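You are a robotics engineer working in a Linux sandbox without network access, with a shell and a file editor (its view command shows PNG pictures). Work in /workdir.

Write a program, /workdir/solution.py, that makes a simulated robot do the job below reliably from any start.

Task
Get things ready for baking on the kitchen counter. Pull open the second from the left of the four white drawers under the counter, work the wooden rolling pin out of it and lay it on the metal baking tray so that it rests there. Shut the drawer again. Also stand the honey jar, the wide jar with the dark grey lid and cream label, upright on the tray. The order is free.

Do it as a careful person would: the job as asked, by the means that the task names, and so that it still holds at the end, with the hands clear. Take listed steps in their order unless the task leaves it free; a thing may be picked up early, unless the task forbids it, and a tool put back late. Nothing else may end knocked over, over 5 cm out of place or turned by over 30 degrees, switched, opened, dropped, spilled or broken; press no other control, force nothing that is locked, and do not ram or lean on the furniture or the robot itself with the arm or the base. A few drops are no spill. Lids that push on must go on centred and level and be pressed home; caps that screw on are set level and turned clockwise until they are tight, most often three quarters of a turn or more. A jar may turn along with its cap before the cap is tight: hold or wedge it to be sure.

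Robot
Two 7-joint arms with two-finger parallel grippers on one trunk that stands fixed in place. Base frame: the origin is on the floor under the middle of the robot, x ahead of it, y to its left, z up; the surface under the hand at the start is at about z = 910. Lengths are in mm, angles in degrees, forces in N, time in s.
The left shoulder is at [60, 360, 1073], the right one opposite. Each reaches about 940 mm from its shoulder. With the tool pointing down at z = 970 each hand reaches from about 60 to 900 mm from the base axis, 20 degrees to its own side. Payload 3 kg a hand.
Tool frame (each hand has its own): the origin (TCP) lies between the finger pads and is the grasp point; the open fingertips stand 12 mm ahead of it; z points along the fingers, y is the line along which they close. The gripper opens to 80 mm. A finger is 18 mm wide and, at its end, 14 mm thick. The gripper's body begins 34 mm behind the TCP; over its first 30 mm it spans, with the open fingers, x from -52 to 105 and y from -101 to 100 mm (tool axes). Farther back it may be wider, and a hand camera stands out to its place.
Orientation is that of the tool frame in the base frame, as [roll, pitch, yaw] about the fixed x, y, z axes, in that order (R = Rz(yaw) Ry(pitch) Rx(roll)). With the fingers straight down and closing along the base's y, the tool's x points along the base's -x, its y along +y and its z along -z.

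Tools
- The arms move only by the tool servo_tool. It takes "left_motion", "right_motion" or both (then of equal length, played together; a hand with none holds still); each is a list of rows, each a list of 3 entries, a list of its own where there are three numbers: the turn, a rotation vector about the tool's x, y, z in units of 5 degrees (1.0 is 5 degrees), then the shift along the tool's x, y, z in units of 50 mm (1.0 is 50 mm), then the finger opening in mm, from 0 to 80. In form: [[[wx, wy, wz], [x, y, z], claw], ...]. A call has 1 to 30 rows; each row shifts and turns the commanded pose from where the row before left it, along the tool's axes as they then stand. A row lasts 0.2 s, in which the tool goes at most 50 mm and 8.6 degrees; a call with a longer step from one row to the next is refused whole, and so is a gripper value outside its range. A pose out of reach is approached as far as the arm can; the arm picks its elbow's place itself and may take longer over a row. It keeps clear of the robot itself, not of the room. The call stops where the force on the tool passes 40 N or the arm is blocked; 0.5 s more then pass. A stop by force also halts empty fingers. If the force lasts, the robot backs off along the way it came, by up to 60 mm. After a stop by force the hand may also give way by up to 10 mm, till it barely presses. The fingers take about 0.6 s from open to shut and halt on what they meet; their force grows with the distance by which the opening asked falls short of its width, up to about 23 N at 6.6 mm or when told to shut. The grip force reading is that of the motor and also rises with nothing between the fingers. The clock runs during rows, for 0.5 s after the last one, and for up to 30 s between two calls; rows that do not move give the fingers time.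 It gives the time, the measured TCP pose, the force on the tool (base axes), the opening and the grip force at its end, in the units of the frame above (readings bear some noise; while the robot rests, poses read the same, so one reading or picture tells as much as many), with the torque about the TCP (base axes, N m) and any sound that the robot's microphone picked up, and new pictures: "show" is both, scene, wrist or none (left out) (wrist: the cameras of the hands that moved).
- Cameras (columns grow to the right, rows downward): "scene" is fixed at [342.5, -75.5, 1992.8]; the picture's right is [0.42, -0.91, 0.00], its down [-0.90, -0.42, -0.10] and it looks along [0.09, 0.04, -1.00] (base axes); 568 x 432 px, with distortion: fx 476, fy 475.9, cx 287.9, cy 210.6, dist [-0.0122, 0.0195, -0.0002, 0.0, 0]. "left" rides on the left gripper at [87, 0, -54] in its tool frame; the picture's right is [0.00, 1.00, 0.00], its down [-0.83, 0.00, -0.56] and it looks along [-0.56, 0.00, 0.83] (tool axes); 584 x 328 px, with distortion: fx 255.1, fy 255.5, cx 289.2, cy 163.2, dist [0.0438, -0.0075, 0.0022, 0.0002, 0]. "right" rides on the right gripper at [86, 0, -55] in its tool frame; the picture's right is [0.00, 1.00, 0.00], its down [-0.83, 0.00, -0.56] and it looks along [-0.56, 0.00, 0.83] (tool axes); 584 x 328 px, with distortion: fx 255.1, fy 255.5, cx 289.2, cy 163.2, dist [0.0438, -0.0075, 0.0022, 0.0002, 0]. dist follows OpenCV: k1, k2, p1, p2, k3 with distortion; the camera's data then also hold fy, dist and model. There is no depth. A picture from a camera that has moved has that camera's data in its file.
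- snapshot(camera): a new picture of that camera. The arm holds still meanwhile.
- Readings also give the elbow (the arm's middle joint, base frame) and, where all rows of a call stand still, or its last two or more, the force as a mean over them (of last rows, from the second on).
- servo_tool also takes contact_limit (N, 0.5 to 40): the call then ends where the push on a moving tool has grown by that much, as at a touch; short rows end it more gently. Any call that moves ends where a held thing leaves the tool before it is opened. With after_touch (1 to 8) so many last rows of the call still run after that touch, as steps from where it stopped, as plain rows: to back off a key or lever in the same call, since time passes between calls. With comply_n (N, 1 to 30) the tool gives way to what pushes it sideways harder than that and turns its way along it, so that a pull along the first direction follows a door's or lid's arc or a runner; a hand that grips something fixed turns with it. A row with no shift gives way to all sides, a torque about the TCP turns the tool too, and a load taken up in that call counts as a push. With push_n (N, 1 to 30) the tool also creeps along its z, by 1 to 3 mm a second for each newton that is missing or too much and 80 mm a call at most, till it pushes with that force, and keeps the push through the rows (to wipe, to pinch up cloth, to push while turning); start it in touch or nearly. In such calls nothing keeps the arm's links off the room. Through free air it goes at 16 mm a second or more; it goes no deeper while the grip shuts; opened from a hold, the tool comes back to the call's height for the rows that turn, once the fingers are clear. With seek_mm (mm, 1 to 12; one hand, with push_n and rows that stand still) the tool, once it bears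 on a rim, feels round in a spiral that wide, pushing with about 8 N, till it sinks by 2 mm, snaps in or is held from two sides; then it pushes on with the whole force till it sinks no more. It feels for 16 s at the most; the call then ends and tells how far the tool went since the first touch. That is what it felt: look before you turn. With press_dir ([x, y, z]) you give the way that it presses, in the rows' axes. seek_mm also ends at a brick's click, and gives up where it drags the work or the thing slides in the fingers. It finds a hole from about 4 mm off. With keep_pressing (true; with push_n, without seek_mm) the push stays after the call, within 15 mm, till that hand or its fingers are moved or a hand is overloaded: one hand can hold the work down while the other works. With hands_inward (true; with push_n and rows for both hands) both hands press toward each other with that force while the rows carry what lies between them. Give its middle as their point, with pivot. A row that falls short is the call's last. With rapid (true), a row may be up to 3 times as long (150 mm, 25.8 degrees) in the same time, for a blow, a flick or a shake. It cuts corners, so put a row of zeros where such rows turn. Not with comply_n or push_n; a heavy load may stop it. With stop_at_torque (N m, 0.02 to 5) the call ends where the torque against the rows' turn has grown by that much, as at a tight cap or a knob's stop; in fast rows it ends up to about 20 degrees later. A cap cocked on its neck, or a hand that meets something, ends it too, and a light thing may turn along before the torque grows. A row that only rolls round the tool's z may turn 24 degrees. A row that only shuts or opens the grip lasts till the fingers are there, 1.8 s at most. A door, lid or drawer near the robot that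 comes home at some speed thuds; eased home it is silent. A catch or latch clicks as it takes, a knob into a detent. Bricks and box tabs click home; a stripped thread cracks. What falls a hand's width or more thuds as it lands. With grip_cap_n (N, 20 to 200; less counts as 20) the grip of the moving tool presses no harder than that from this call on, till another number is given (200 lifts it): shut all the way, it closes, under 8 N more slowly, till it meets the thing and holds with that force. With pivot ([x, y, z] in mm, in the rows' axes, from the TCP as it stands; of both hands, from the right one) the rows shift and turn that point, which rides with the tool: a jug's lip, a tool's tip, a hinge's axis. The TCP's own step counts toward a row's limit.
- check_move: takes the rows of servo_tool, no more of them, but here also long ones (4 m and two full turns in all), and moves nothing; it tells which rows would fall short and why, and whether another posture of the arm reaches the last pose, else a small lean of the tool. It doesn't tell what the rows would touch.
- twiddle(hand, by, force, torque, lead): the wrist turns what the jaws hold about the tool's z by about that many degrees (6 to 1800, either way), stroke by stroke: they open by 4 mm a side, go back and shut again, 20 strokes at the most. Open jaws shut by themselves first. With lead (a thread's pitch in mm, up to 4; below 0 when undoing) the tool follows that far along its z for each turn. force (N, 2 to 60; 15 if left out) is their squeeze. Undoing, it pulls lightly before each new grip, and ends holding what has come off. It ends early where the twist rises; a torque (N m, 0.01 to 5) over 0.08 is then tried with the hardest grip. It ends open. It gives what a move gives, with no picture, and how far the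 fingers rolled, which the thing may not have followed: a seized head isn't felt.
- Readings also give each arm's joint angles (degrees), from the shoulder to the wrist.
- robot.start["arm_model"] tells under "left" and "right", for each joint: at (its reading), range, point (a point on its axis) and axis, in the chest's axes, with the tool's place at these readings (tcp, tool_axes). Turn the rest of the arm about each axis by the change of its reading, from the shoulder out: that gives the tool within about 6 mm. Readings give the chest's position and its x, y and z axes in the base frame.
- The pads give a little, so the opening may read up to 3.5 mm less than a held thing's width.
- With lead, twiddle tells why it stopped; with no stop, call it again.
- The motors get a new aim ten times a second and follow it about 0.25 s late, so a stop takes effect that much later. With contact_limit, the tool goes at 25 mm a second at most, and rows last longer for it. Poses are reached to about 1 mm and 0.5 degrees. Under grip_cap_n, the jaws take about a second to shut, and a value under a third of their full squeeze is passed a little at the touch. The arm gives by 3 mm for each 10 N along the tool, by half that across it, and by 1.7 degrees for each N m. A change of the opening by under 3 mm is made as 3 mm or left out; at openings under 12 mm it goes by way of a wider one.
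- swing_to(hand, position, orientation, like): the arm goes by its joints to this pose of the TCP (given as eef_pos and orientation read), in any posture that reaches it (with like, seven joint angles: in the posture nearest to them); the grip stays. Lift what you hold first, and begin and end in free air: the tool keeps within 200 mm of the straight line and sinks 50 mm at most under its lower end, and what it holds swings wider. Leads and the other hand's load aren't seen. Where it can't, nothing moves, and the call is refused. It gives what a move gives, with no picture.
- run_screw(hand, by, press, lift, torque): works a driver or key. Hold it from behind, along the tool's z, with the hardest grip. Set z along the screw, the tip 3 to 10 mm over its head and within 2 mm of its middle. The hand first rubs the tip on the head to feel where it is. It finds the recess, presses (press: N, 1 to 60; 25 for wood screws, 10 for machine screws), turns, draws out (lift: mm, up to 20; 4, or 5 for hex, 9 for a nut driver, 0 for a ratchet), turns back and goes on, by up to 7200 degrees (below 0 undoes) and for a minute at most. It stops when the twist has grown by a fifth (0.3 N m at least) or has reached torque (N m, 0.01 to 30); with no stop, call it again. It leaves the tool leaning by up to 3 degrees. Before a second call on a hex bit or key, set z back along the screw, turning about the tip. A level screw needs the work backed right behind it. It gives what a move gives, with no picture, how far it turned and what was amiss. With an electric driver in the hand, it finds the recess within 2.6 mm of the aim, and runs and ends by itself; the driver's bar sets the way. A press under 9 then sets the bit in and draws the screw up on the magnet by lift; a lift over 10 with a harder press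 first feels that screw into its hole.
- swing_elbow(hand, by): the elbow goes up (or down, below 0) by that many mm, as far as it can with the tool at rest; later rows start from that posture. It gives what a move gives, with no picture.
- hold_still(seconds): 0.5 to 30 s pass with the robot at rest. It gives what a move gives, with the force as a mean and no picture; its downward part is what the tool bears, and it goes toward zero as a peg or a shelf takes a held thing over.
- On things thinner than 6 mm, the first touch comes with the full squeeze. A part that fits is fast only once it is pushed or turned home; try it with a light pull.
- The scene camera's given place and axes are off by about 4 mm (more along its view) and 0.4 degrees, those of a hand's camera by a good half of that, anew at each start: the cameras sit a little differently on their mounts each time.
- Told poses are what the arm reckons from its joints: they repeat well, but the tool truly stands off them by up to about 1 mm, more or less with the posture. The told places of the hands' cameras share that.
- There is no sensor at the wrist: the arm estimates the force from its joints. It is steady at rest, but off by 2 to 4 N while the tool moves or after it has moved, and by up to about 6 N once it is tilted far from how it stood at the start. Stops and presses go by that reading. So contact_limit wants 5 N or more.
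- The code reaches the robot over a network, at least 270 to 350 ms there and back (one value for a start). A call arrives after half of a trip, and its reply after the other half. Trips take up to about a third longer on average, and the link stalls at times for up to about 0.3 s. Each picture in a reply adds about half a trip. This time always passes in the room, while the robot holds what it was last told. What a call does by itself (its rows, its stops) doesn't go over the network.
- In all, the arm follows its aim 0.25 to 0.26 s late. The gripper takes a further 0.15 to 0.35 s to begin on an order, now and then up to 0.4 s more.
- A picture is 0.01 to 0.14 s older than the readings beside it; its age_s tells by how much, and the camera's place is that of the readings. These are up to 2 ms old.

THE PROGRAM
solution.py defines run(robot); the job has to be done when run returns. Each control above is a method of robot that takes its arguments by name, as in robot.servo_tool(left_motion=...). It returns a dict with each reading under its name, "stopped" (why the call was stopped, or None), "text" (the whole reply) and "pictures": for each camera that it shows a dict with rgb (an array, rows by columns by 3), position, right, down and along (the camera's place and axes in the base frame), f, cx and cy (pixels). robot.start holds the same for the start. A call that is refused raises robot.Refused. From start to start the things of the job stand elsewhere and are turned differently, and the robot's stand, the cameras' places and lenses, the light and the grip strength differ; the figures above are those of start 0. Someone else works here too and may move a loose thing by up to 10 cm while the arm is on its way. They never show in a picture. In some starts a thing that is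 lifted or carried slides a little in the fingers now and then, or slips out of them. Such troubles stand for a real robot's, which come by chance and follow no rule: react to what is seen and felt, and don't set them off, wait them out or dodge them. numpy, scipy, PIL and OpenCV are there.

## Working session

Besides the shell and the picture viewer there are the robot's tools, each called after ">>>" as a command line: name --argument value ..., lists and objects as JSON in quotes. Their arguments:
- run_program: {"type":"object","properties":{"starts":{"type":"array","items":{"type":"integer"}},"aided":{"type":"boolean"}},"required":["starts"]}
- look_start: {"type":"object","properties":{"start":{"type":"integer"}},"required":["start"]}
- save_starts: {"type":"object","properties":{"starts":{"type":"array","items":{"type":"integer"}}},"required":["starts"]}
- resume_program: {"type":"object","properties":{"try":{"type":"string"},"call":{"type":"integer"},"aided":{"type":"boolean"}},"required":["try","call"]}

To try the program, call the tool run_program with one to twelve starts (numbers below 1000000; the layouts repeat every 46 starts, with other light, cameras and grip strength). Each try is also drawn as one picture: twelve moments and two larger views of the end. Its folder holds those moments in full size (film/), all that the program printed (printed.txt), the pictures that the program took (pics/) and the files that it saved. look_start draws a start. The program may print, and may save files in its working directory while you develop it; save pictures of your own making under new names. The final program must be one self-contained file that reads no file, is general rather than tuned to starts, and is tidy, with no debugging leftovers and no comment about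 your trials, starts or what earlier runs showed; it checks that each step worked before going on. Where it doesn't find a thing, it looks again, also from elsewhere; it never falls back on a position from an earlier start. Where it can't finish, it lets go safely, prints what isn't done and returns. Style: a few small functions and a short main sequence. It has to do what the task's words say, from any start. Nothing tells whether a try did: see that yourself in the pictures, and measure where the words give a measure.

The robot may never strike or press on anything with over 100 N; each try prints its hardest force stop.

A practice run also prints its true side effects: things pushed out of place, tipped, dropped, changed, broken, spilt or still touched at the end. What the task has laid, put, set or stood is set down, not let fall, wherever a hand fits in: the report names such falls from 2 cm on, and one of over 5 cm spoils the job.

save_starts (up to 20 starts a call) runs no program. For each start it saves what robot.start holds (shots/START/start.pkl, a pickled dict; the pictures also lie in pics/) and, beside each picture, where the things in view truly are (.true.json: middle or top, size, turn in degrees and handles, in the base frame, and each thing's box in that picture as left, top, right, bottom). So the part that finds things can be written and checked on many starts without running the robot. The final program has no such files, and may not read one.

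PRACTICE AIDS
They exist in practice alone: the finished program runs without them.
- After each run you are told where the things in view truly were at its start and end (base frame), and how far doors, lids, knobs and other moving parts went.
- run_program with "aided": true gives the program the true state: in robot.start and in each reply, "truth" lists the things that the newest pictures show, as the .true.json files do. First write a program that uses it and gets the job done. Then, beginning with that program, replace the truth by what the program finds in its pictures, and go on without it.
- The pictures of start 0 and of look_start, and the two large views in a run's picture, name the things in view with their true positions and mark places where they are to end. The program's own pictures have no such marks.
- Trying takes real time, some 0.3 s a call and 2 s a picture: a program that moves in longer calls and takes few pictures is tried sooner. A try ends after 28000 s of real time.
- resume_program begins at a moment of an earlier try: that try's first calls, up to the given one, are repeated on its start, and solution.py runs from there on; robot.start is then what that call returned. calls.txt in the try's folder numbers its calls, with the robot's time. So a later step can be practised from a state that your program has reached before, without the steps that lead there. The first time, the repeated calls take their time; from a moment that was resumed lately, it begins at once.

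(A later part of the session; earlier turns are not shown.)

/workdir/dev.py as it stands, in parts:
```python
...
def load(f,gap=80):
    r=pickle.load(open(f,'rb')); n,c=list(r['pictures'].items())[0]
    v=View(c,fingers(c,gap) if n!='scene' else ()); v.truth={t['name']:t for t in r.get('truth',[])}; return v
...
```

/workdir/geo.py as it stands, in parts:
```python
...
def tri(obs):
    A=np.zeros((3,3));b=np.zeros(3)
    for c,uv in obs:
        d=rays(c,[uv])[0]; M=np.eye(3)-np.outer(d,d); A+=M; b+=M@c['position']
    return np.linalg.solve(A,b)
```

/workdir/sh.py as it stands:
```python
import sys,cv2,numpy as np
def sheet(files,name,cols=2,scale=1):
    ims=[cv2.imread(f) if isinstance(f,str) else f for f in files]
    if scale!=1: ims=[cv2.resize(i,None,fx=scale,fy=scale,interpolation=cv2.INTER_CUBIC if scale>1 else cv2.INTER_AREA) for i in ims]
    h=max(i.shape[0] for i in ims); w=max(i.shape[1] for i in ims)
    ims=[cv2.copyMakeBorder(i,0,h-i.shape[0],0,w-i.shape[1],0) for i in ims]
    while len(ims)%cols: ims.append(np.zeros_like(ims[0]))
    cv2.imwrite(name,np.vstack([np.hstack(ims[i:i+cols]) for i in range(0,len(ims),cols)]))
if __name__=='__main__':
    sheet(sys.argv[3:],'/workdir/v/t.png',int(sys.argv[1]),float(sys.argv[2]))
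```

```bash
cd /workdir; cat > lg.py <<'E'
import sys,re
a,b=(int(sys.argv[2]),int(sys.argv[3])) if len(sys.argv)>3 else (0,10**6)
n=0
for l in open(f'/workdir/runs/{sys.argv[1]}/log.txt'):
    if l[0].isdigit(): n=int(l.split()[0])
    if a<=n<=b:
        l=re.sub(r'(-?\d+)\.0\b',r'\1',l.rstrip()); l=l.replace(', ',' ').replace("'",'').replace(' None','').replace('second counter ','').replace('baking ','').replace(' of honey','').replace('rolling ','').replace('right','R').replace('left','L').replace('servo ','')
        print(l[:230])
E
python lg.py 009_start4
```

```text
1 R locate_cabinet:429 2.5 [290.1 -300.2 1130.2] [-180 8.1 179.8] F [1.2 -0.9 -0.8] gap 79.9
2 L locate_cabinet:429 4.9 [290.3 300.8 1129.6] [180 8.2 -180] F [0.5 -0.7 1] gap 79.9
3 snap R locate_cabinet:431 (drawer [721 113 731] 0) (tray [652 -116 922] -58 0) (jar [892 -237 962] 87 0)
4 snap L locate_cabinet:431 (drawer [721 113 731] 0) (tray [652 -116 922] -58 0) (jar [892 -237 962] 87 0)
  # cabinet 1.23 1.6
5 swing L [swing:358 park:377] 9.3 [330.1 520.3 1249.7] [-179.8 0.1 -160.1] F [1 0.3 1.6] gap 79.9
6 R withdraw:371 11 [280.1 -300.1 1199.9] [180 8 179.8] F [1.5 -0.2 -1.6] gap 79.9
7 R withdraw:372 12 [280.2 -300.1 1200.1] [180 8 179.8] F [1.2 -0.2 -1.7] gap 79.9
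8 R aim:387 14.8 [555.3 -36.6 1254.2] [-180 -0.9 179.8] F [0.9 0.2 -0.5] gap 79.9
9 snap R survey:452 (drawer [721 113 731] 0) (tray [652 -116 922] -58 0) (jar [892 -237 962] 87 0)
10 R aim:387 16.8 [634.6 -87.5 1274.5] [-179.8 10.8 -180] F [0.8 -0.2 -0.4] gap 79.9
11 snap R survey:452 (drawer [721 113 731] 0) (tray [652 -116 922] -58 0) (jar [892 -237 962] 87 0)
12 R aim:387 19.4 [633.9 -316.8 1272.4] [179.8 11.2 179.9] F [1.6 0.4 -0.7] gap 79.9
13 snap R survey:452 (drawer [721 113 731] 0) (tray [652 -116 922] -58 0) (jar [892 -237 962] 87 0)
  # tray 0.83
  # jar 0.89
  # cooker 0.53
14 L aim:387 24 [580.5 268.1 1317.4] [-179.6 13.8 100.7] F [-0.2 -0.2 0.7] gap 79.9
15 swing R [swing:358 pick_jar:519] 29.3 [719.3 -262.9 1241.2] [-179.8 -57.9 8.1] F [2.9 -0.9 -0.8] gap 79.9
16 snap R follow_jar:511 (drawer [721 113 731] 0) (tray [652 -116 922] -58 0) (jar [892 -237 962] 87 0)
  # jar 0.95
  # heading 8.42 -27.58 8.79
18 R pick_jar:524 33.3 [837.5 -205.3 1050] [179.5 -58.2 -26.8] F [3.1 0.3 -1.3] gap 79.9
19 snap R follow_jar:511 (drawer [721 113 731] 0) (tray [652 -116 922] -58 0) (jar [892 -237 962] 87 0)
  # jar 0.91
20 R pick_jar:527 37.9 [891.8 -237 1004.8] [-179.7 -57.8 -27.9] F [2 0.5 -2.8] gap 79.9
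21 R [grip:353 pick_jar:530] 40.2 [891.6 -236.8 1004.9] [-179.7 -57.8 -27.9] F [1.8 0.8 -2.8] gap 67.4
22 R pick_jar:533 42.5 [830.7 -204.6 1049.5] [-179.6 -58 -28] F [3.3 -0.1 -6.3] gap 67.4
  # heading 15.72 15.72 86.05
24 R put_jar:561 45.3 [742.3 -167.4 1049.5] [179.6 -58.1 16.1] F [2.7 -0.4 -3.1] gap 67.2
25 snap L tray_has_moved:470 (drawer [721 113 731] 0) (tray [652 -116 922] -58 0) (jar [743 -167 1007] 131 0)
26 snap R tray_has_moved:470 (drawer [721 113 731] 0) (tray [652 -116 922] -58 0) (jar [743 -167 1007] 131 0)
  # tray 0.48
27 R set_down:553 52.6 [742.8 -167.3 1008.9] [179.9 -58 15.8] F [2.9 -1.6 -2.1] gap 67.2 stopped in row 24 (R hand): the force on the tool changed by as much as was asked; the commanded pose now lies on the rows line as far along 
28 R [grip:353 put_jar:567] 54 [742.9 -167.5 1009] [179.9 -58.1 15.8] F [3.2 -1.8 1.5] gap 79.9
29 R put_jar:568 56.2 [684.8 -183.5 1052] [179.9 -58 15.7] F [3.2 -3 0.6] gap 79.9
30 snap R follow_jar:511 (drawer [721 113 731] 0) (tray [652 -116 922] -58 0) (jar [744 -167 966] 131 0)
  # jar 0.61
31 R withdraw:371 59.9 [579 -212.9 1121.6] [179.8 -58 15.9] F [3.2 -1.8 0.5] gap 79.9
32 R withdraw:372 61.7 [577.9 -214.1 1200.1] [179.8 -58 15.8] F [2.8 -1 -0.7] gap 79.9
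33 swing R [swing:358 park:377] 67.5 [330.1 -519.7 1250] [180 0 160.3] F [1.3 0.8 -0.7] gap 79.9
34 swing L [swing:358 park:377] 70.3 [329.6 520 1250.2] [179.9 -0.1 -159.9] F [1.1 0.6 0.6] gap 79.9
  # knob R 15
36 R slide_by_knob:610 78.2 [428.1 124.3 801] [-153.5 54.9 -158.1] F [2.8 0.9 -0.4] gap 55.9
37 snap R slide_by_knob:612 (drawer [721 113 731] 0) (tray [652 -116 922] -58 0) (jar [744 -167 966] 131 0)
  # front -2.5 -0.76 0 2.68
38 R slide_by_knob:614 83.5 [518.2 112.7 760.8] [-153.4 55 -158.2] F [3.4 -0.1 -1.7] gap 55.9
39 R [grip:353 slide_by_knob:615] 85.4 [518.1 112.9 760.8] [-153 55 -157.8] F [3 0.5 -1.9] gap 25.4
40 R slide_by_knob:618 88.8 [373 112.7 761] [-153.2 55.2 -157.8] F [5.3 4.3 4.2] gap 25.4
41 R [grip:353 slide_by_knob:624] 90.9 [372.9 112.7 761] [-153.3 55.2 -157.9] F [3.2 -0.2 -1] gap 56.4
42 R slide_by_knob:626 92.3 [363.4 122.6 798.2] [-153.2 55.2 -157.8] F [3 1 -1.4] gap 56.4
43 R slide_by_knob:627 94.7 [363.7 114.2 1140.6] [-179.9 -0.1 -179.9] F [2 0 0.3] gap 56.4
45 R slide_by_edge:643 97.9 [441 112.1 849.3] [-179.6 -0.3 179.7] F [0.6 0.4 1] gap 0
46 R slide_by_edge:644 100.3 [441.3 112.8 815.1] [179.8 0.1 179.8] F [1.6 -0.3 0.3] gap 0
47 R slide_by_edge:645 105 [216.3 113.7 814.1] [179.8 0.1 179.8] F [0.9 -1.1 0.3] gap 0
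48 R slide_by_edge:646 107.2 [235.8 113.6 929.4] [-179.9 0.1 179.8] F [1.4 0.4 1.2] gap 0
49 snap R slide_by_edge:647 (drawer [370 112 731] 351.3) (pin [439 103 724] -78 21) (tray [652 -116 922] -58 0) (jar [744 -167 966] 131 0)
  # opening 354 0.96
  # pin plan R 0
51 L aim:387 112.2 [577 269.3 1320.4] [179.9 14.3 100.7] F [1.7 1 0.1] gap 79.9
52 R see_pin_in_drawer:690 113.7 [338.1 113.8 1000.1] [180 -10.5 179.6] F [-0.1 0.8 -0.1] gap 66
53 snap R see_pin_in_drawer:691 (drawer [370 112 731] 351.3) (pin [439 103 724] -78 21) (tray [652 -116 922] -58 0) (jar [744 -167 966] 131 0)
54 R see_pin_in_drawer:690 115.6 [337.7 111.7 890.3] [-180 0.3 179.5] F [1.3 0 0.2] gap 66
55 snap R see_pin_in_drawer:691 (drawer [370 112 731] 351.3) (pin [439 103 724] -78 21) (tray [652 -116 922] -58 0) (jar [744 -167 966] 131 0)
  # pin 273.8 -9.72 724 11.61 0 0.85
56 R take_pin:726 119 [436.4 105.5 758.2] [-175.9 -0.1 -168.5] F [1.7 -0.7 -0.8] gap 66
57 R take_pin:728 121.6 [436.3 102.6 725.6] [-175.9 -0.1 -168.5] F [0.3 0 -0.8] gap 66
58 R [grip:353 take_pin:729] 123.8 [436.4 102.6 725.7] [-175.9 -0.1 -168.4] F [0.4 0.1 -0.6] gap 45.4
59 R take_pin:732 126.8 [401.8 112.6 728] [-179.9 0 179.6] F [0.6 0.3 -4.2] gap 45.4
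60 R lay_pin:783 133.6 [352.6 113.1 834] [179.8 -10.2 179.8] F [0.5 0.9 -4.7] gap 45.4
61 R lay_pin:783 136.6 [318.6 113.1 839] [179.8 -10.2 179.8] F [0.9 0.9 -4.6] gap 45.4
62 R lay_pin:784 140.8 [425.5 -78.2 992.3] [-179.8 0.3 120.9] F [2 1.3 -3.6] gap 45.4
63 R lay_pin:787 143.6 [608.1 -127.7 991.2] [180 -0.3 121.3] F [0.9 0.6 -3.6] gap 45.4
64 snap L tray_has_moved:470 (drawer [370 112 731] 351.3) (pin [609 -130 989] -148 17) (tray [652 -116 922] -58 0) (jar [744 -167 966] 131 0)
65 snap R tray_has_moved:470 (drawer [370 112 731] 351.3) (pin [609 -130 989] -148 17) (tray [652 -116 922] -58 0) (jar [744 -167 966] 131 0)
  # tray 0.19
66 R set_down:553 151.2 [608 -127.6 947.7] [-179.8 0.2 121.3] F [0.6 0.3 -3] gap 45.4 stopped in row 26 (R hand): the force on the tool changed by as much as was asked; the commanded pose now lies on the rows line as far along as 
67 R [grip:353 lay_pin:792] 152.8 [608.3 -127.4 947.8] [-179.9 0.2 121.1] F [0.7 0.1 0.5] gap 58.3
68 R lay_pin:794 154.9 [607.7 -127.8 988] [-179.9 0.2 121] F [1.2 0 -0.3] gap 58.3
69 R withdraw:371 157.1 [608.1 -127.4 1118.5] [-179.9 0.2 121.1] F [1.4 0.3 -1.2] gap 58.3
70 R withdraw:372 158.3 [607.6 -126.9 1199.7] [-179.9 0.2 121] F [2 0.6 -0.5] gap 58.3
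71 snap L lay_pin:796 (drawer [370 112 731] 351.3) (pin [608 -131 946] -149 9) (tray [652 -116 922] -59 0) (jar [744 -167 966] 131 0)
72 snap R lay_pin:796 (drawer [370 112 731] 351.3) (pin [608 -131 946] -149 9) (tray [652 -116 922] -59 0) (jar [744 -167 966] 131 0)
  # pin on tray 7.5 45 942 0.36 0 1.01
74 swing L [swing:358 park:377] 163.3 [330.9 520.2 1250.5] [179.9 0.2 -160] F [-1.6 -0.3 1.4] gap 79.9
75 R slide_by_edge:643 168.5 [163.6 114.1 851] [180 0 179.5] F [0.9 0.5 -0.5] gap 0
76 R slide_by_edge:644 171 [162.8 114.4 814.3] [180 0 179.9] F [0.9 0.3 -0.4] gap 0
77 R slide_by_edge:645 176 [412.5 112 814.2] [-179.9 0 179.9] F [0.1 0.8 -0.7] gap 0
78 R slide_by_edge:646 178 [394.2 113.4 930] [180 0 179.4] F [1.2 0.7 -0.6] gap 0
79 snap R slide_by_edge:647 (drawer [603 112 731] 118) (pin [608 -131 946] -149 9) (tray [652 -116 922] -59 0) (jar [744 -167 966] 131 0)
  # opening 119 0.95
  # knob R 15
81 R slide_by_knob:610 182.3 [388.2 124.5 800.7] [-153.4 55 -157.9] F [3.5 -1.4 -1.3] gap 55.7
82 R slide_by_knob:614 185 [397.7 112.4 759.7] [-153.3 54.9 -157.6] F [3.3 -0.3 -0.5] gap 55.7
83 R [grip:353 slide_by_knob:615] 186.6 [397.6 112.4 759.8] [-153.3 54.9 -157.6] F [3.2 -0.4 -0.4] gap 25.4
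84 R slide_by_knob:620 189.7 [498.6 112.3 760] [-153.4 54.7 -157.9] F [3 2.8 0] gap 25.4
85 R slide_by_knob:621 192.7 [515.8 112.4 759.9] [-153.2 55.1 -157.6] F [1.6 -1.1 -1] gap 25.4 stopped in row 10 (R hand): the force on the tool changed by as much as was asked; the commanded pose now lies on the rows line as far 
86 R [grip:353 slide_by_knob:624] 194.4 [516 112.4 760.4] [-153.2 55.1 -158.2] F [2.4 0.5 -0.7] gap 56.4
87 R slide_by_knob:626 196.6 [423.3 123.3 800.7] [-153.4 55.1 -157.6] F [3.9 -0.9 -1.7] gap 56.4
88 R slide_by_knob:627 199.1 [421.3 112.9 1139.6] [-179.9 0 179.6] F [1.9 0.2 -1] gap 56.4
89 R withdraw:371 200.7 [421.4 113.1 1200] [-179.8 0 179.5] F [0.9 1.6 -1.5] gap 56.4
90 R withdraw:372 201.7 [421.6 113.1 1199.9] [-179.8 0 179.5] F [0.9 1.5 -1.5] gap 56.4
91 swing R [swing:358 park:377] 206.4 [329.8 -519.7 1250.1] [-180 0.1 160] F [1 0.4 -0.7] gap 56.4
```

View /workdir/runs/009_start4/film.png

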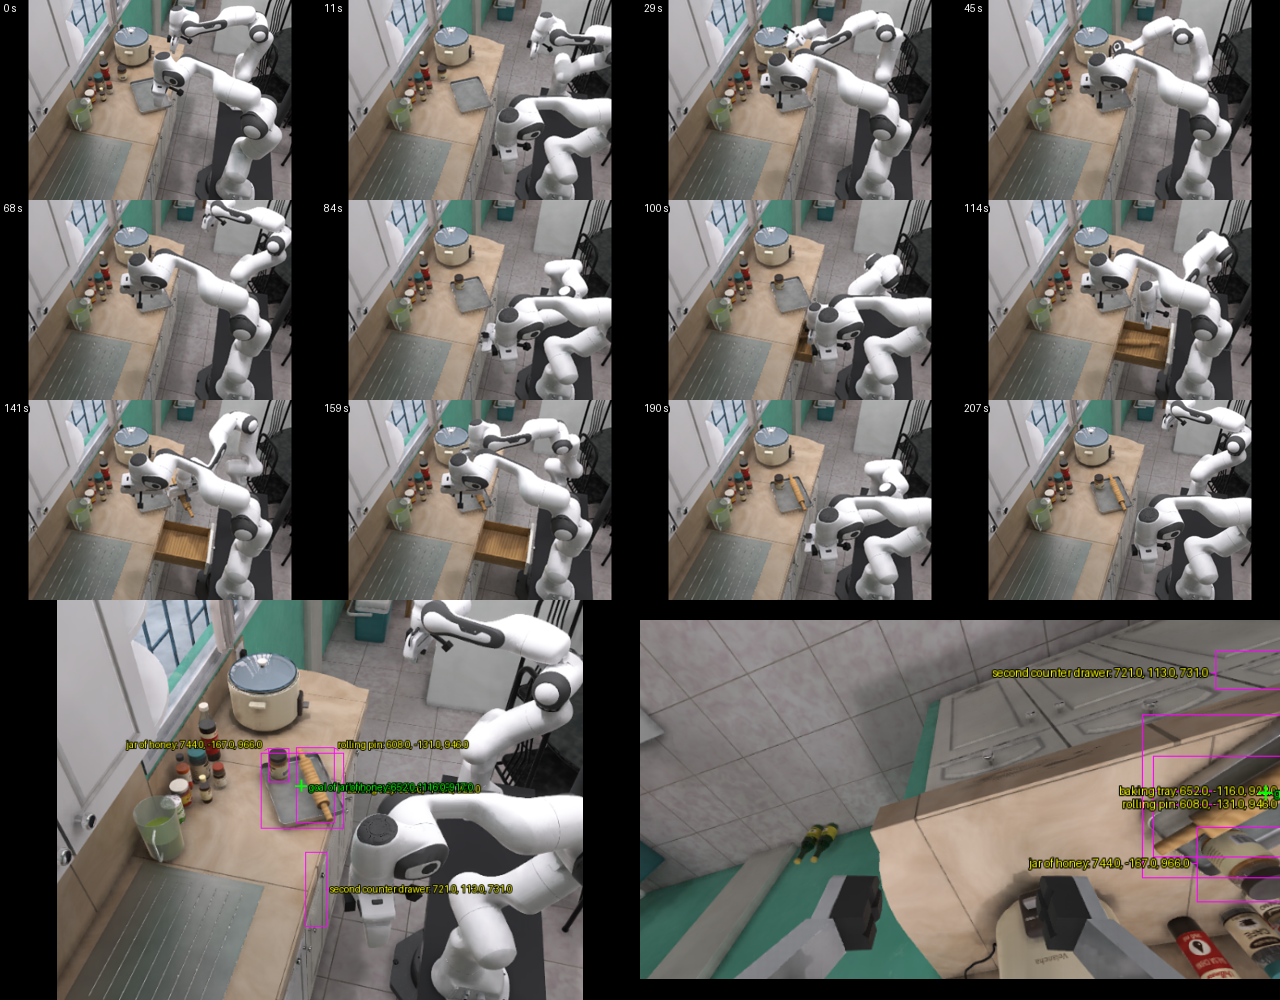

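```bash
cd /workdir; python lg.py 009_start0 14 100 | cut -c1-215; ls runs/009_start4/pics | grep png | tr '\n' ' '; python sh.py 3 1 runs/009_start4/pics/0{25,26,30,64,65,71,72}*.png
```

```text
14 swing L [swing:358 park:377] 27 [330.4 520 1250.4] [179.8 0.1 -160.2] F [0.6 -0.8 0.2] gap 80.1
15 L aim:387 30.5 [528.6 438.4 1319.3] [-179.9 14.3 103] F [-0.6 -0.1 -2.7] gap 80.1
16 swing R [swing:358 pick_jar:519] 35.5 [688 -200.2 1241] [-179.9 -58.2 14.3] F [1.1 -1.4 0.9] gap 80.1
17 snap R follow_jar:511 (drawer [671 163 731] 0) (tray [623 52 922] -44 0) (jar [864 -160 962] 19 0)
  # jar 0.99
  # heading 14.01 -17.99 5.69
19 R pick_jar:524 39.4 [799.4 -138.9 1049.9] [179.8 -57.8 -17.9] F [-0.8 0.3 1.4] gap 80.1
20 snap R follow_jar:511 (drawer [671 163 731] 0) (tray [623 52 922] -44 0) (jar [916 -232 962] 18 0)
  # jar 0.99
stand_jar: the jar was moved
21 R withdraw:371 42.2 [693.9 -105 1118.1] [179.7 -57.7 -17.8] F [1 -0.8 1.6] gap 80.1
22 R withdraw:372 43.5 [695 -104.4 1200.2] [179.6 -57.5 -17.7] F [0.2 0.3 0.9] gap 80.1
23 swing R [swing:358 park:377] 46.5 [329.4 -519.6 1249.7] [179.8 0 159.9] F [-1.7 0.4 -1.2] gap 80.1
24 swing L [swing:358 park:377] 49.5 [330.3 519.8 1249.6] [179.9 0 -160.1] F [0.7 0.2 -0.6] gap 80.1
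25 L aim:387 52.8 [505.1 11.8 1255.8] [180 -0.9 -179.6] F [0.8 -0.1 -0.8] gap 80.1
26 snap L survey:452 (drawer [671 163 731] 0) (tray [623 52 922] -44 0) (jar [916 -232 962] 18 0)
27 L aim:387 54.8 [584.4 -36.2 1273.5] [-179.9 10.8 -180] F [-0.1 0.1 -1.3] gap 80.1
28 snap L survey:452 (drawer [671 163 731] 0) (tray [623 52 922] -44 0) (jar [916 -232 962] 18 0)
29 L aim:387 57.1 [515.5 -198.2 1281.9] [179.9 16.3 170.3] F [2.2 0.3 -0.6] gap 80.1
30 snap L survey:452 (drawer [671 163 731] 0) (tray [623 52 922] -44 0) (jar [916 -232 962] 18 0)
  # tray 0.83
  # jar 0.97
  # cooker 0.44
31 swing L [swing:358 park:377] 61.8 [330.1 520.2 1249.5] [-179.7 -0.1 -160] F [0 0.3 -1.1] gap 80.1
32 L aim:387 65.2 [528.9 436.3 1319.6] [179.9 13.9 103.2] F [0.4 0.5 -0.5] gap 80.1
33 swing R [swing:358 pick_jar:519] 70.4 [734.4 -254 1241.2] [-179.7 -58.1 8.6] F [0.7 -2.3 0.5] gap 80.1
34 snap R follow_jar:511 (drawer [671 163 731] 0) (tray [623 52 922] -44 0) (jar [916 -232 962] 18 0)
  # jar 0.99
35 check R jar_heading:503  row 1 2 3 (row 1: joint 2 7 at its end (1 is at the shoulder); short by 38 mm and 8 degrees; another posture of the arm reaches the last pose)
36 check R jar_heading:503  row 1 2 3 (row 1: joint 2 7 at its end (1 is at the shoulder); short by 26 mm and 5 degrees; another posture of the arm reaches the last pose)
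37 check R jar_heading:503  row 1 2 3 (row 1: joint 2 7 at its end (1 is at the shoulder); short by 10 mm and 2 degrees; another posture of the arm reaches the last pose)
38 check R jar_heading:503 short: row 2 (row 2: joint 2 7 at its end (1 is at the shoulder); short by 10 mm and 1 degrees; another posture of the arm reaches the last pose)
  # heading 8.57 -43.43 -42.65
40 R pick_jar:524 76 [866.5 -186.9 1049.3] [179.4 -58.3 -43] F [-0.7 0.7 1.7] gap 80.1
41 snap R follow_jar:511 (drawer [671 163 731] 0) (tray [623 52 922] -44 0) (jar [916 -232 962] 18 0)
  # jar 0.99
42 R pick_jar:527 80.7 [915.2 -228.6 1004.2] [-179.8 -57.7 -43.4] F [-0.6 0.9 2] gap 80.1
43 R [grip:353 pick_jar:530] 82.9 [914.8 -228.1 1004.6] [-179.8 -57.9 -43.5] F [-0.8 1.2 2] gap 67.2
44 R pick_jar:533 85.2 [864.3 -181.3 1049.9] [-179.9 -57.9 -43.6] F [0.7 0.1 -1.7] gap 67.2
  # heading 30.31 30.31 169.8
46 R put_jar:561 89.2 [718.6 25.7 1050.4] [179.9 -58 30.4] F [1.3 -1.4 -3.5] gap 67.2
47 snap L tray_has_moved:470 (drawer [671 163 731] 0) (tray [623 52 922] -44 0) (jar [722 26 1008] 92 0)
48 snap R tray_has_moved:470 (drawer [671 163 731] 0) (tray [623 52 922] -44 0) (jar [722 26 1008] 92 0)
  # tray 0.53
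49 R set_down:553 96.3 [719.4 25.9 1008.8] [-179.9 -57.9 30.2] F [0.5 -1.1 -3.2] gap 67.2 stopped in row 24 (R hand): the force on the tool changed by as much as was asked; the commanded pose now lies on the rows li
50 R [grip:353 put_jar:567] 97.8 [719.4 26 1008.9] [180 -58 30.2] F [0.4 -1.1 -0.7] gap 80.1
51 R put_jar:568 100 [668.5 -5.1 1051.9] [180 -58 30.2] F [1.1 -1.5 -0.8] gap 80.1
52 snap R follow_jar:511 (drawer [671 163 731] 0) (tray [623 52 922] -45 0) (jar [723 27 966] 92 0)
  # jar 0.9
53 R withdraw:371 104.3 [574.2 -61.3 1120.6] [180 -57.9 30.6] F [0.2 -0.5 -0.5] gap 80.1
54 R withdraw:372 105.5 [572.5 -60.9 1200.5] [-179.9 -57.6 30] F [0.9 -1.1 -1.3] gap 80.1
55 swing R [swing:358 park:377] 110.6 [329.7 -520.3 1249.8] [-180 0.2 160] F [-0.1 -0.5 -0.6] gap 80.1
56 swing L [swing:358 park:377] 113.6 [330.2 519.4 1250.3] [179.9 -0.1 -159.8] F [-0.4 -0.1 -0.6] gap 80.1
57 check R slide_by_knob:603 d fall short: row 7 8 (row 7: the arm would meet the other arm; short by 122 mm and 22 degrees; another posture of the arm reaches the last pose)
58 check L slide_by_knob:603 fall short: row 5 7 (row 5: the arm would meet the robots body; short by 108 mm and 0 degrees; another posture of the arm reaches the last pose)
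59 check R slide_by_knob:603 d fall short: row 7 8 (row 7: the arm would meet the other arm; short by 137 mm and 25 degrees; another posture of the arm reaches the last pose)
60 check L slide_by_knob:603 all short: row 7 8 (row 7: the arm would meet the robots body; short by 112 mm and 21 degrees; another posture of the arm reaches the last pose)
61 check R slide_by_knob:603  fall short: row 5 6 (row 5: the arm would meet the robots body; short by 20 mm and 0 degrees; another posture of the arm reaches the last pose)
62 check L slide_by_knob:603 ll short: row 4 5 8 (row 4: the arm would meet the robots body; short by 42 mm and 0 degrees; another posture of the arm reaches the last pose)
open_drawer: the knob is out of reach
63 check R slide_by_knob:603 d fall short: row 7 8 (row 7: the arm would meet the other arm; short by 122 mm and 22 degrees; another posture of the arm reaches the last pose)
64 check L slide_by_knob:603 fall short: row 5 7 (row 5: the arm would meet the robots body; short by 108 mm and 0 degrees; another posture of the arm reaches the last pose)
65 check R slide_by_knob:603 d fall short: row 7 8 (row 7: the arm would meet the other arm; short by 137 mm and 25 degrees; another posture of the arm reaches the last pose)
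66 check L slide_by_knob:603 all short: row 7 8 (row 7: the arm would meet the robots body; short by 112 mm and 21 degrees; another posture of the arm reaches the last pose)
67 check R slide_by_knob:603  fall short: row 5 6 (row 5: the arm would meet the robots body; short by 20 mm and 0 degrees; another posture of the arm reaches the last pose)
68 check L slide_by_knob:603 ll short: row 4 5 8 (row 4: the arm would meet the robots body; short by 42 mm and 0 degrees; another posture of the arm reaches the last pose)
open_drawer: the knob is out of reach
69 check R slide_by_knob:603 d fall short: row 7 8 (row 7: the arm would meet the other arm; short by 122 mm and 22 degrees; another posture of the arm reaches the last pose)
70 check L slide_by_knob:603 fall short: row 5 7 (row 5: the arm would meet the robots body; short by 108 mm and 0 degrees; another posture of the arm reaches the last pose)
71 check R slide_by_knob:603 d fall short: row 7 8 (row 7: the arm would meet the other arm; short by 137 mm and 25 degrees; another posture of the arm reaches the last pose)
72 check L slide_by_knob:603 all short: row 7 8 (row 7: the arm would meet the robots body; short by 112 mm and 21 degrees; another posture of the arm reaches the last pose)
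73 check R slide_by_knob:603  fall short: row 5 6 (row 5: the arm would meet the robots body; short by 20 mm and 0 degrees; another posture of the arm reaches the last pose)
74 check L slide_by_knob:603 ll short: row 4 5 8 (row 4: the arm would meet the robots body; short by 42 mm and 0 degrees; another posture of the arm reaches the last pose)
open_drawer: the knob is out of reach
  # knob R 15
76 R slide_by_knob:610 128.4 [354.1 173.3 801.4] [-153.2 54.8 -157.3] F [-0.2 -1.3 1] gap 56.1
77 snap R slide_by_knob:612 (drawer [671 163 731] 0) (tray [623 52 922] -45 0) (jar [723 27 966] 92 0)
  # front 5.26 -0.76 0 2.76
78 R slide_by_knob:614 135 [473.8 163.3 758.7] [-153.4 55.1 -157.4] F [0 0.2 1.5] gap 56.1
79 R [grip:353 slide_by_knob:615] 136.7 [474.3 162.5 758.8] [-153.3 55.1 -157.3] F [-0.2 -2.6 2] gap 25.5
80 R slide_by_knob:620 138.1 [452.9 162.2 758.8] [-153.3 55.1 -157.4] F [2.6 1.5 0] gap 25.5
81 R slide_by_knob:621 141 [474.2 162.4 758.9] [-153.3 55 -157.1] F [-18.3 -4.6 -4.3] gap 25.5
82 R [grip:353 slide_by_knob:624] 142.9 [474.1 162.3 759] [-153.3 55 -157.1] F [-1 -0.7 1] gap 55.5
83 R slide_by_knob:626 145.6 [366.3 170.7 802.4] [-153.5 55 -157.6] F [0.7 -0.8 0.9] gap 55.5
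shut_drawer: the R arm was stopped short
84 R withdraw:371 148.2 [268.5 186.6 861.4] [-153.4 55 -157.6] F [0.5 -1 0.6] gap 55.5
85 R withdraw:372 149.2 [268.6 186.6 861.2] [-153.4 55 -157.5] F [0.5 -1.1 0.5] gap 55.5
86 swing R [swing:358 park:377] 152.3 [454.4 -73 920.2] [-146.8 5.3 -180] F [-1.7 2.2 1.4] gap 55.5 stopped (R hand): the force on the tool passed its limit at 63 N (the readings are from after the stop); the comman
  # knob R 15
88 R slide_by_knob:610 156.9 [360.4 172.6 800.2] [-153.7 55.3 -158.4] F [-0.2 -0.1 0.2] gap 55.5
89 snap R slide_by_knob:612 (drawer [671 163 731] 0) (tray [661 34 922] -39 0) (jar [759 17 966] 96 0)
  # front 0 -0.26 0 2.72
90 R slide_by_knob:614 163.4 [474.2 162 760.4] [-152.7 55.1 -156.7] F [-0.7 0.1 1.1] gap 55.5
91 R [grip:353 slide_by_knob:615] 165.6 [473.6 162.6 760.1] [-152.8 54.7 -156.7] F [-1.1 2.4 0.4] gap 25.5
92 R slide_by_knob:620 167 [452.8 162.8 760.1] [-152.9 55.3 -156.8] F [1.9 7 1.3] gap 25.5
93 R slide_by_knob:621 169.9 [474.1 162.8 759.9] [-153.8 54.9 -157.4] F [-16.3 3.2 0.9] gap 25.5
94 R [grip:353 slide_by_knob:624] 172.2 [474 162.8 759.9] [-153.8 54.9 -157.4] F [0.1 0.1 0.8] gap 55.5
95 R slide_by_knob:626 174.8 [367.6 168 801.1] [-153.1 54.9 -157.7] F [0.3 -0.9 0.8] gap 55.5
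shut_drawer: the R arm was stopped short
96 R withdraw:371 177.1 [264.8 185.8 862.3] [-153.1 54.9 -157.6] F [0.3 -0.7 0.3] gap 55.5
97 R withdraw:372 178.2 [265 185.7 862.2] [-153 54.9 -157.6] F [0.4 -0.9 0.4] gap 55.5
98 swing R [swing:358 park:377] 183.7 [329.6 -519.9 1249.5] [179.8 -0.2 159.8] F [-1 0.1 -0.3] gap 55.5
  # knob R 15
100 R slide_by_knob:610 191.9 [356.9 171 799] [-153.2 55.3 -157.2] F [0.5 -1.3 0.3] gap 55.5
000_left.png 000_right.png 000_scene.png 003_right.png 005_left.png 011_right.png 014_right.png 016_right.png 021_right.png 024_right.png 032_left.png 033_right.png 038_right.png 048_right.png 065_right.png 070_right.png 072_right.png 084_left.png 085_right.png 092_left.png 093_right.png 103_right.png [ WARN:0@0.012] global loadsave.cpp:275 findDecoder imread_('runs/009_start4/pics/025*.png'): can't open/read file: check file path/integrity
[ WARN:0@0.012] global loadsave.cpp:275 findDecoder imread_('runs/009_start4/pics/026*.png'): can't open/read file: check file path/integrity
[ WARN:0@0.012] global loadsave.cpp:275 findDecoder imread_('runs/009_start4/pics/030*.png'): can't open/read file: check file path/integrity
[ WARN:0@0.012] global loadsave.cpp:275 findDecoder imread_('runs/009_start4/pics/064*.png'): can't open/read file: check file path/integrity
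[ WARN:0@0.018] global loadsave.cpp:275 findDecoder imread_('runs/009_start4/pics/071*.png'): can't open/read file: check file path/integrity
Traceback (most recent call last):
  File "/workdir/sh.py", line 10, in <module>
    sheet(sys.argv[3:],'/workdir/v/t.png',int(sys.argv[1]),float(sys.argv[2]))
    ~~~~~^^^^^^^^^^^^^^^^^^^^^^^^^^^^^^^^^^^^^^^^^^^^^^^^^^^^^^^^^^^^^^^^^^^^^
  File "/workdir/sh.py", line 5, in sheet
    h=max(i.shape[0] for i in ims); w=max(i.shape[1] for i in ims)
  File "/workdir/sh.py", line 5, in <genexpr>
    h=max(i.shape[0] for i in ims); w=max(i.shape[1] for i in ims)
          ^^^^^^^
AttributeError: 'NoneType' object has no attribute 'shape'
```

View /workdir/v/t.png

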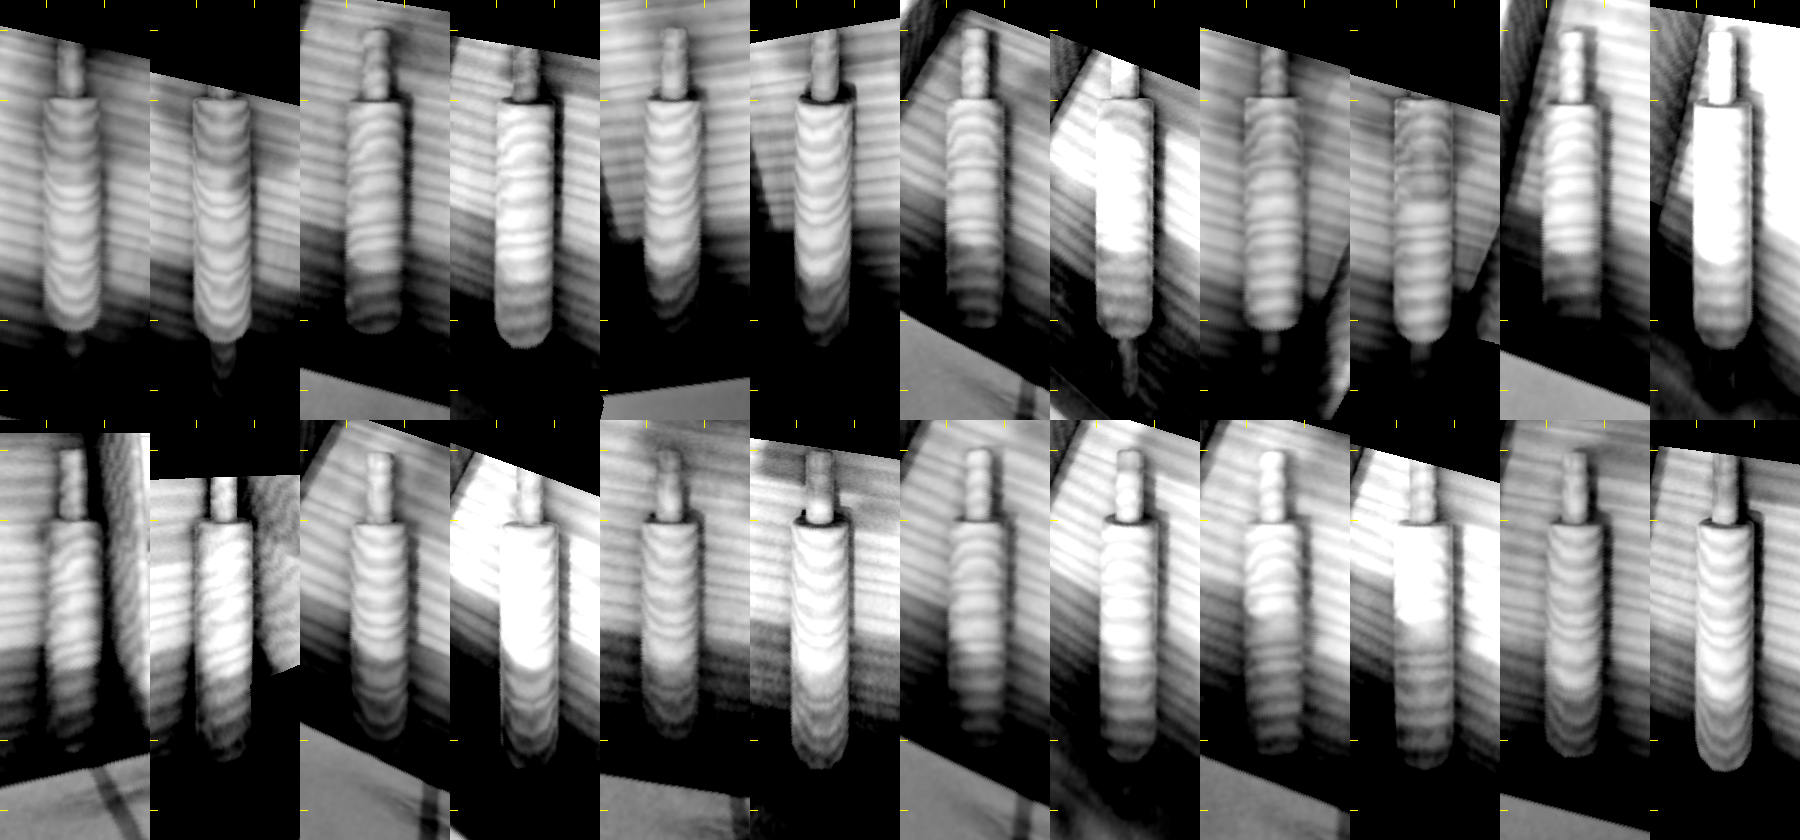

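```bash
cd /workdir; ls runs/009_start0/pics | grep png | tr '\n' ' '; P=runs/009_start4/pics; Q=runs/009_start0/pics; python sh.py 3 1 $P/032_left.png $P/033_right.png $P/038_right.png $P/084_left.png $P/085_right.png $P/092_left.png $P/093_right.png $(ls $Q/*right.png | sed -n '3,4p;5,6p')
```

```text
000_left.png 000_right.png 000_scene.png 004_right.png 005_left.png 011_left.png 014_left.png 016_left.png 022_right.png 025_right.png 033_left.png 036_left.png 038_left.png 044_right.png 052_right.png 060_left.png 061_right.png 066_right.png 095_right.png 110_right.png 125_right.png 
```

View /workdir/v/t.png

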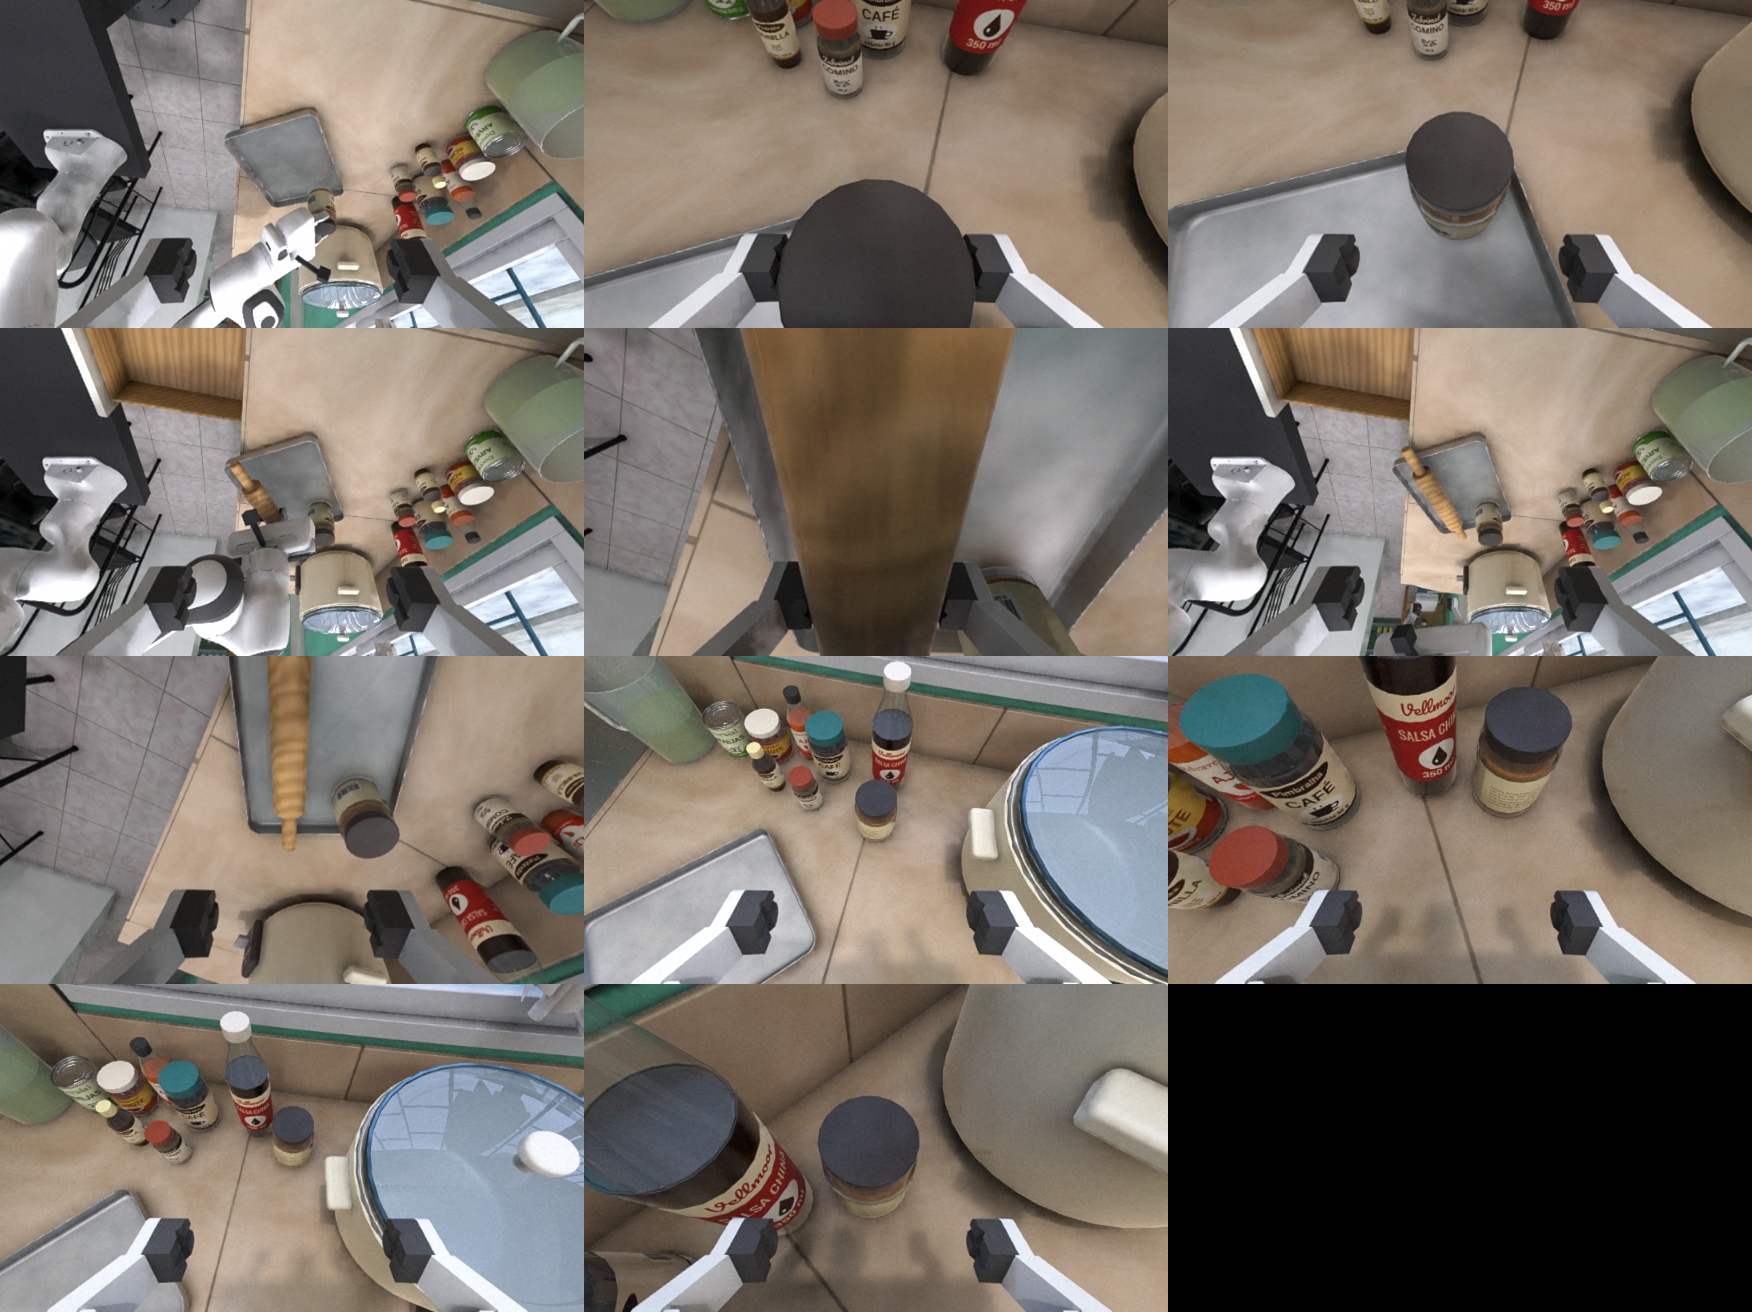

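```bash
cd /workdir; Q=runs/009_start0; ls $Q/film; python sh.py 3 1 $Q/pics/0{60,61,66}*.png $Q/film/0[345]*.png; python - <<'E'
import json,numpy as np,sys
sys.path.insert(0,'/workdir')
from geo import tri
L=lambda n:{k:(np.array(v) if isinstance(v,list) else v) for k,v in json.load(open(f'/workdir/runs/009_start0/pics/{n}.json')).items()}
a,b=L('022_right'),L('044_right')
print('soy cap',tri([(a,(897-584,672-656)),(b,(236,1021-984))])-[468,163,0])
E
```

```text
00_0s.png
01_11s.png
02_36s.png
03_50s.png
04_70s.png
05_83s.png
06_104s.png
07_116s.png
08_146s.png
09_166s.png
10_198s.png
11_218s.png
soy cap [ 503.3852343  -320.53245853 1132.2467986 ]
```

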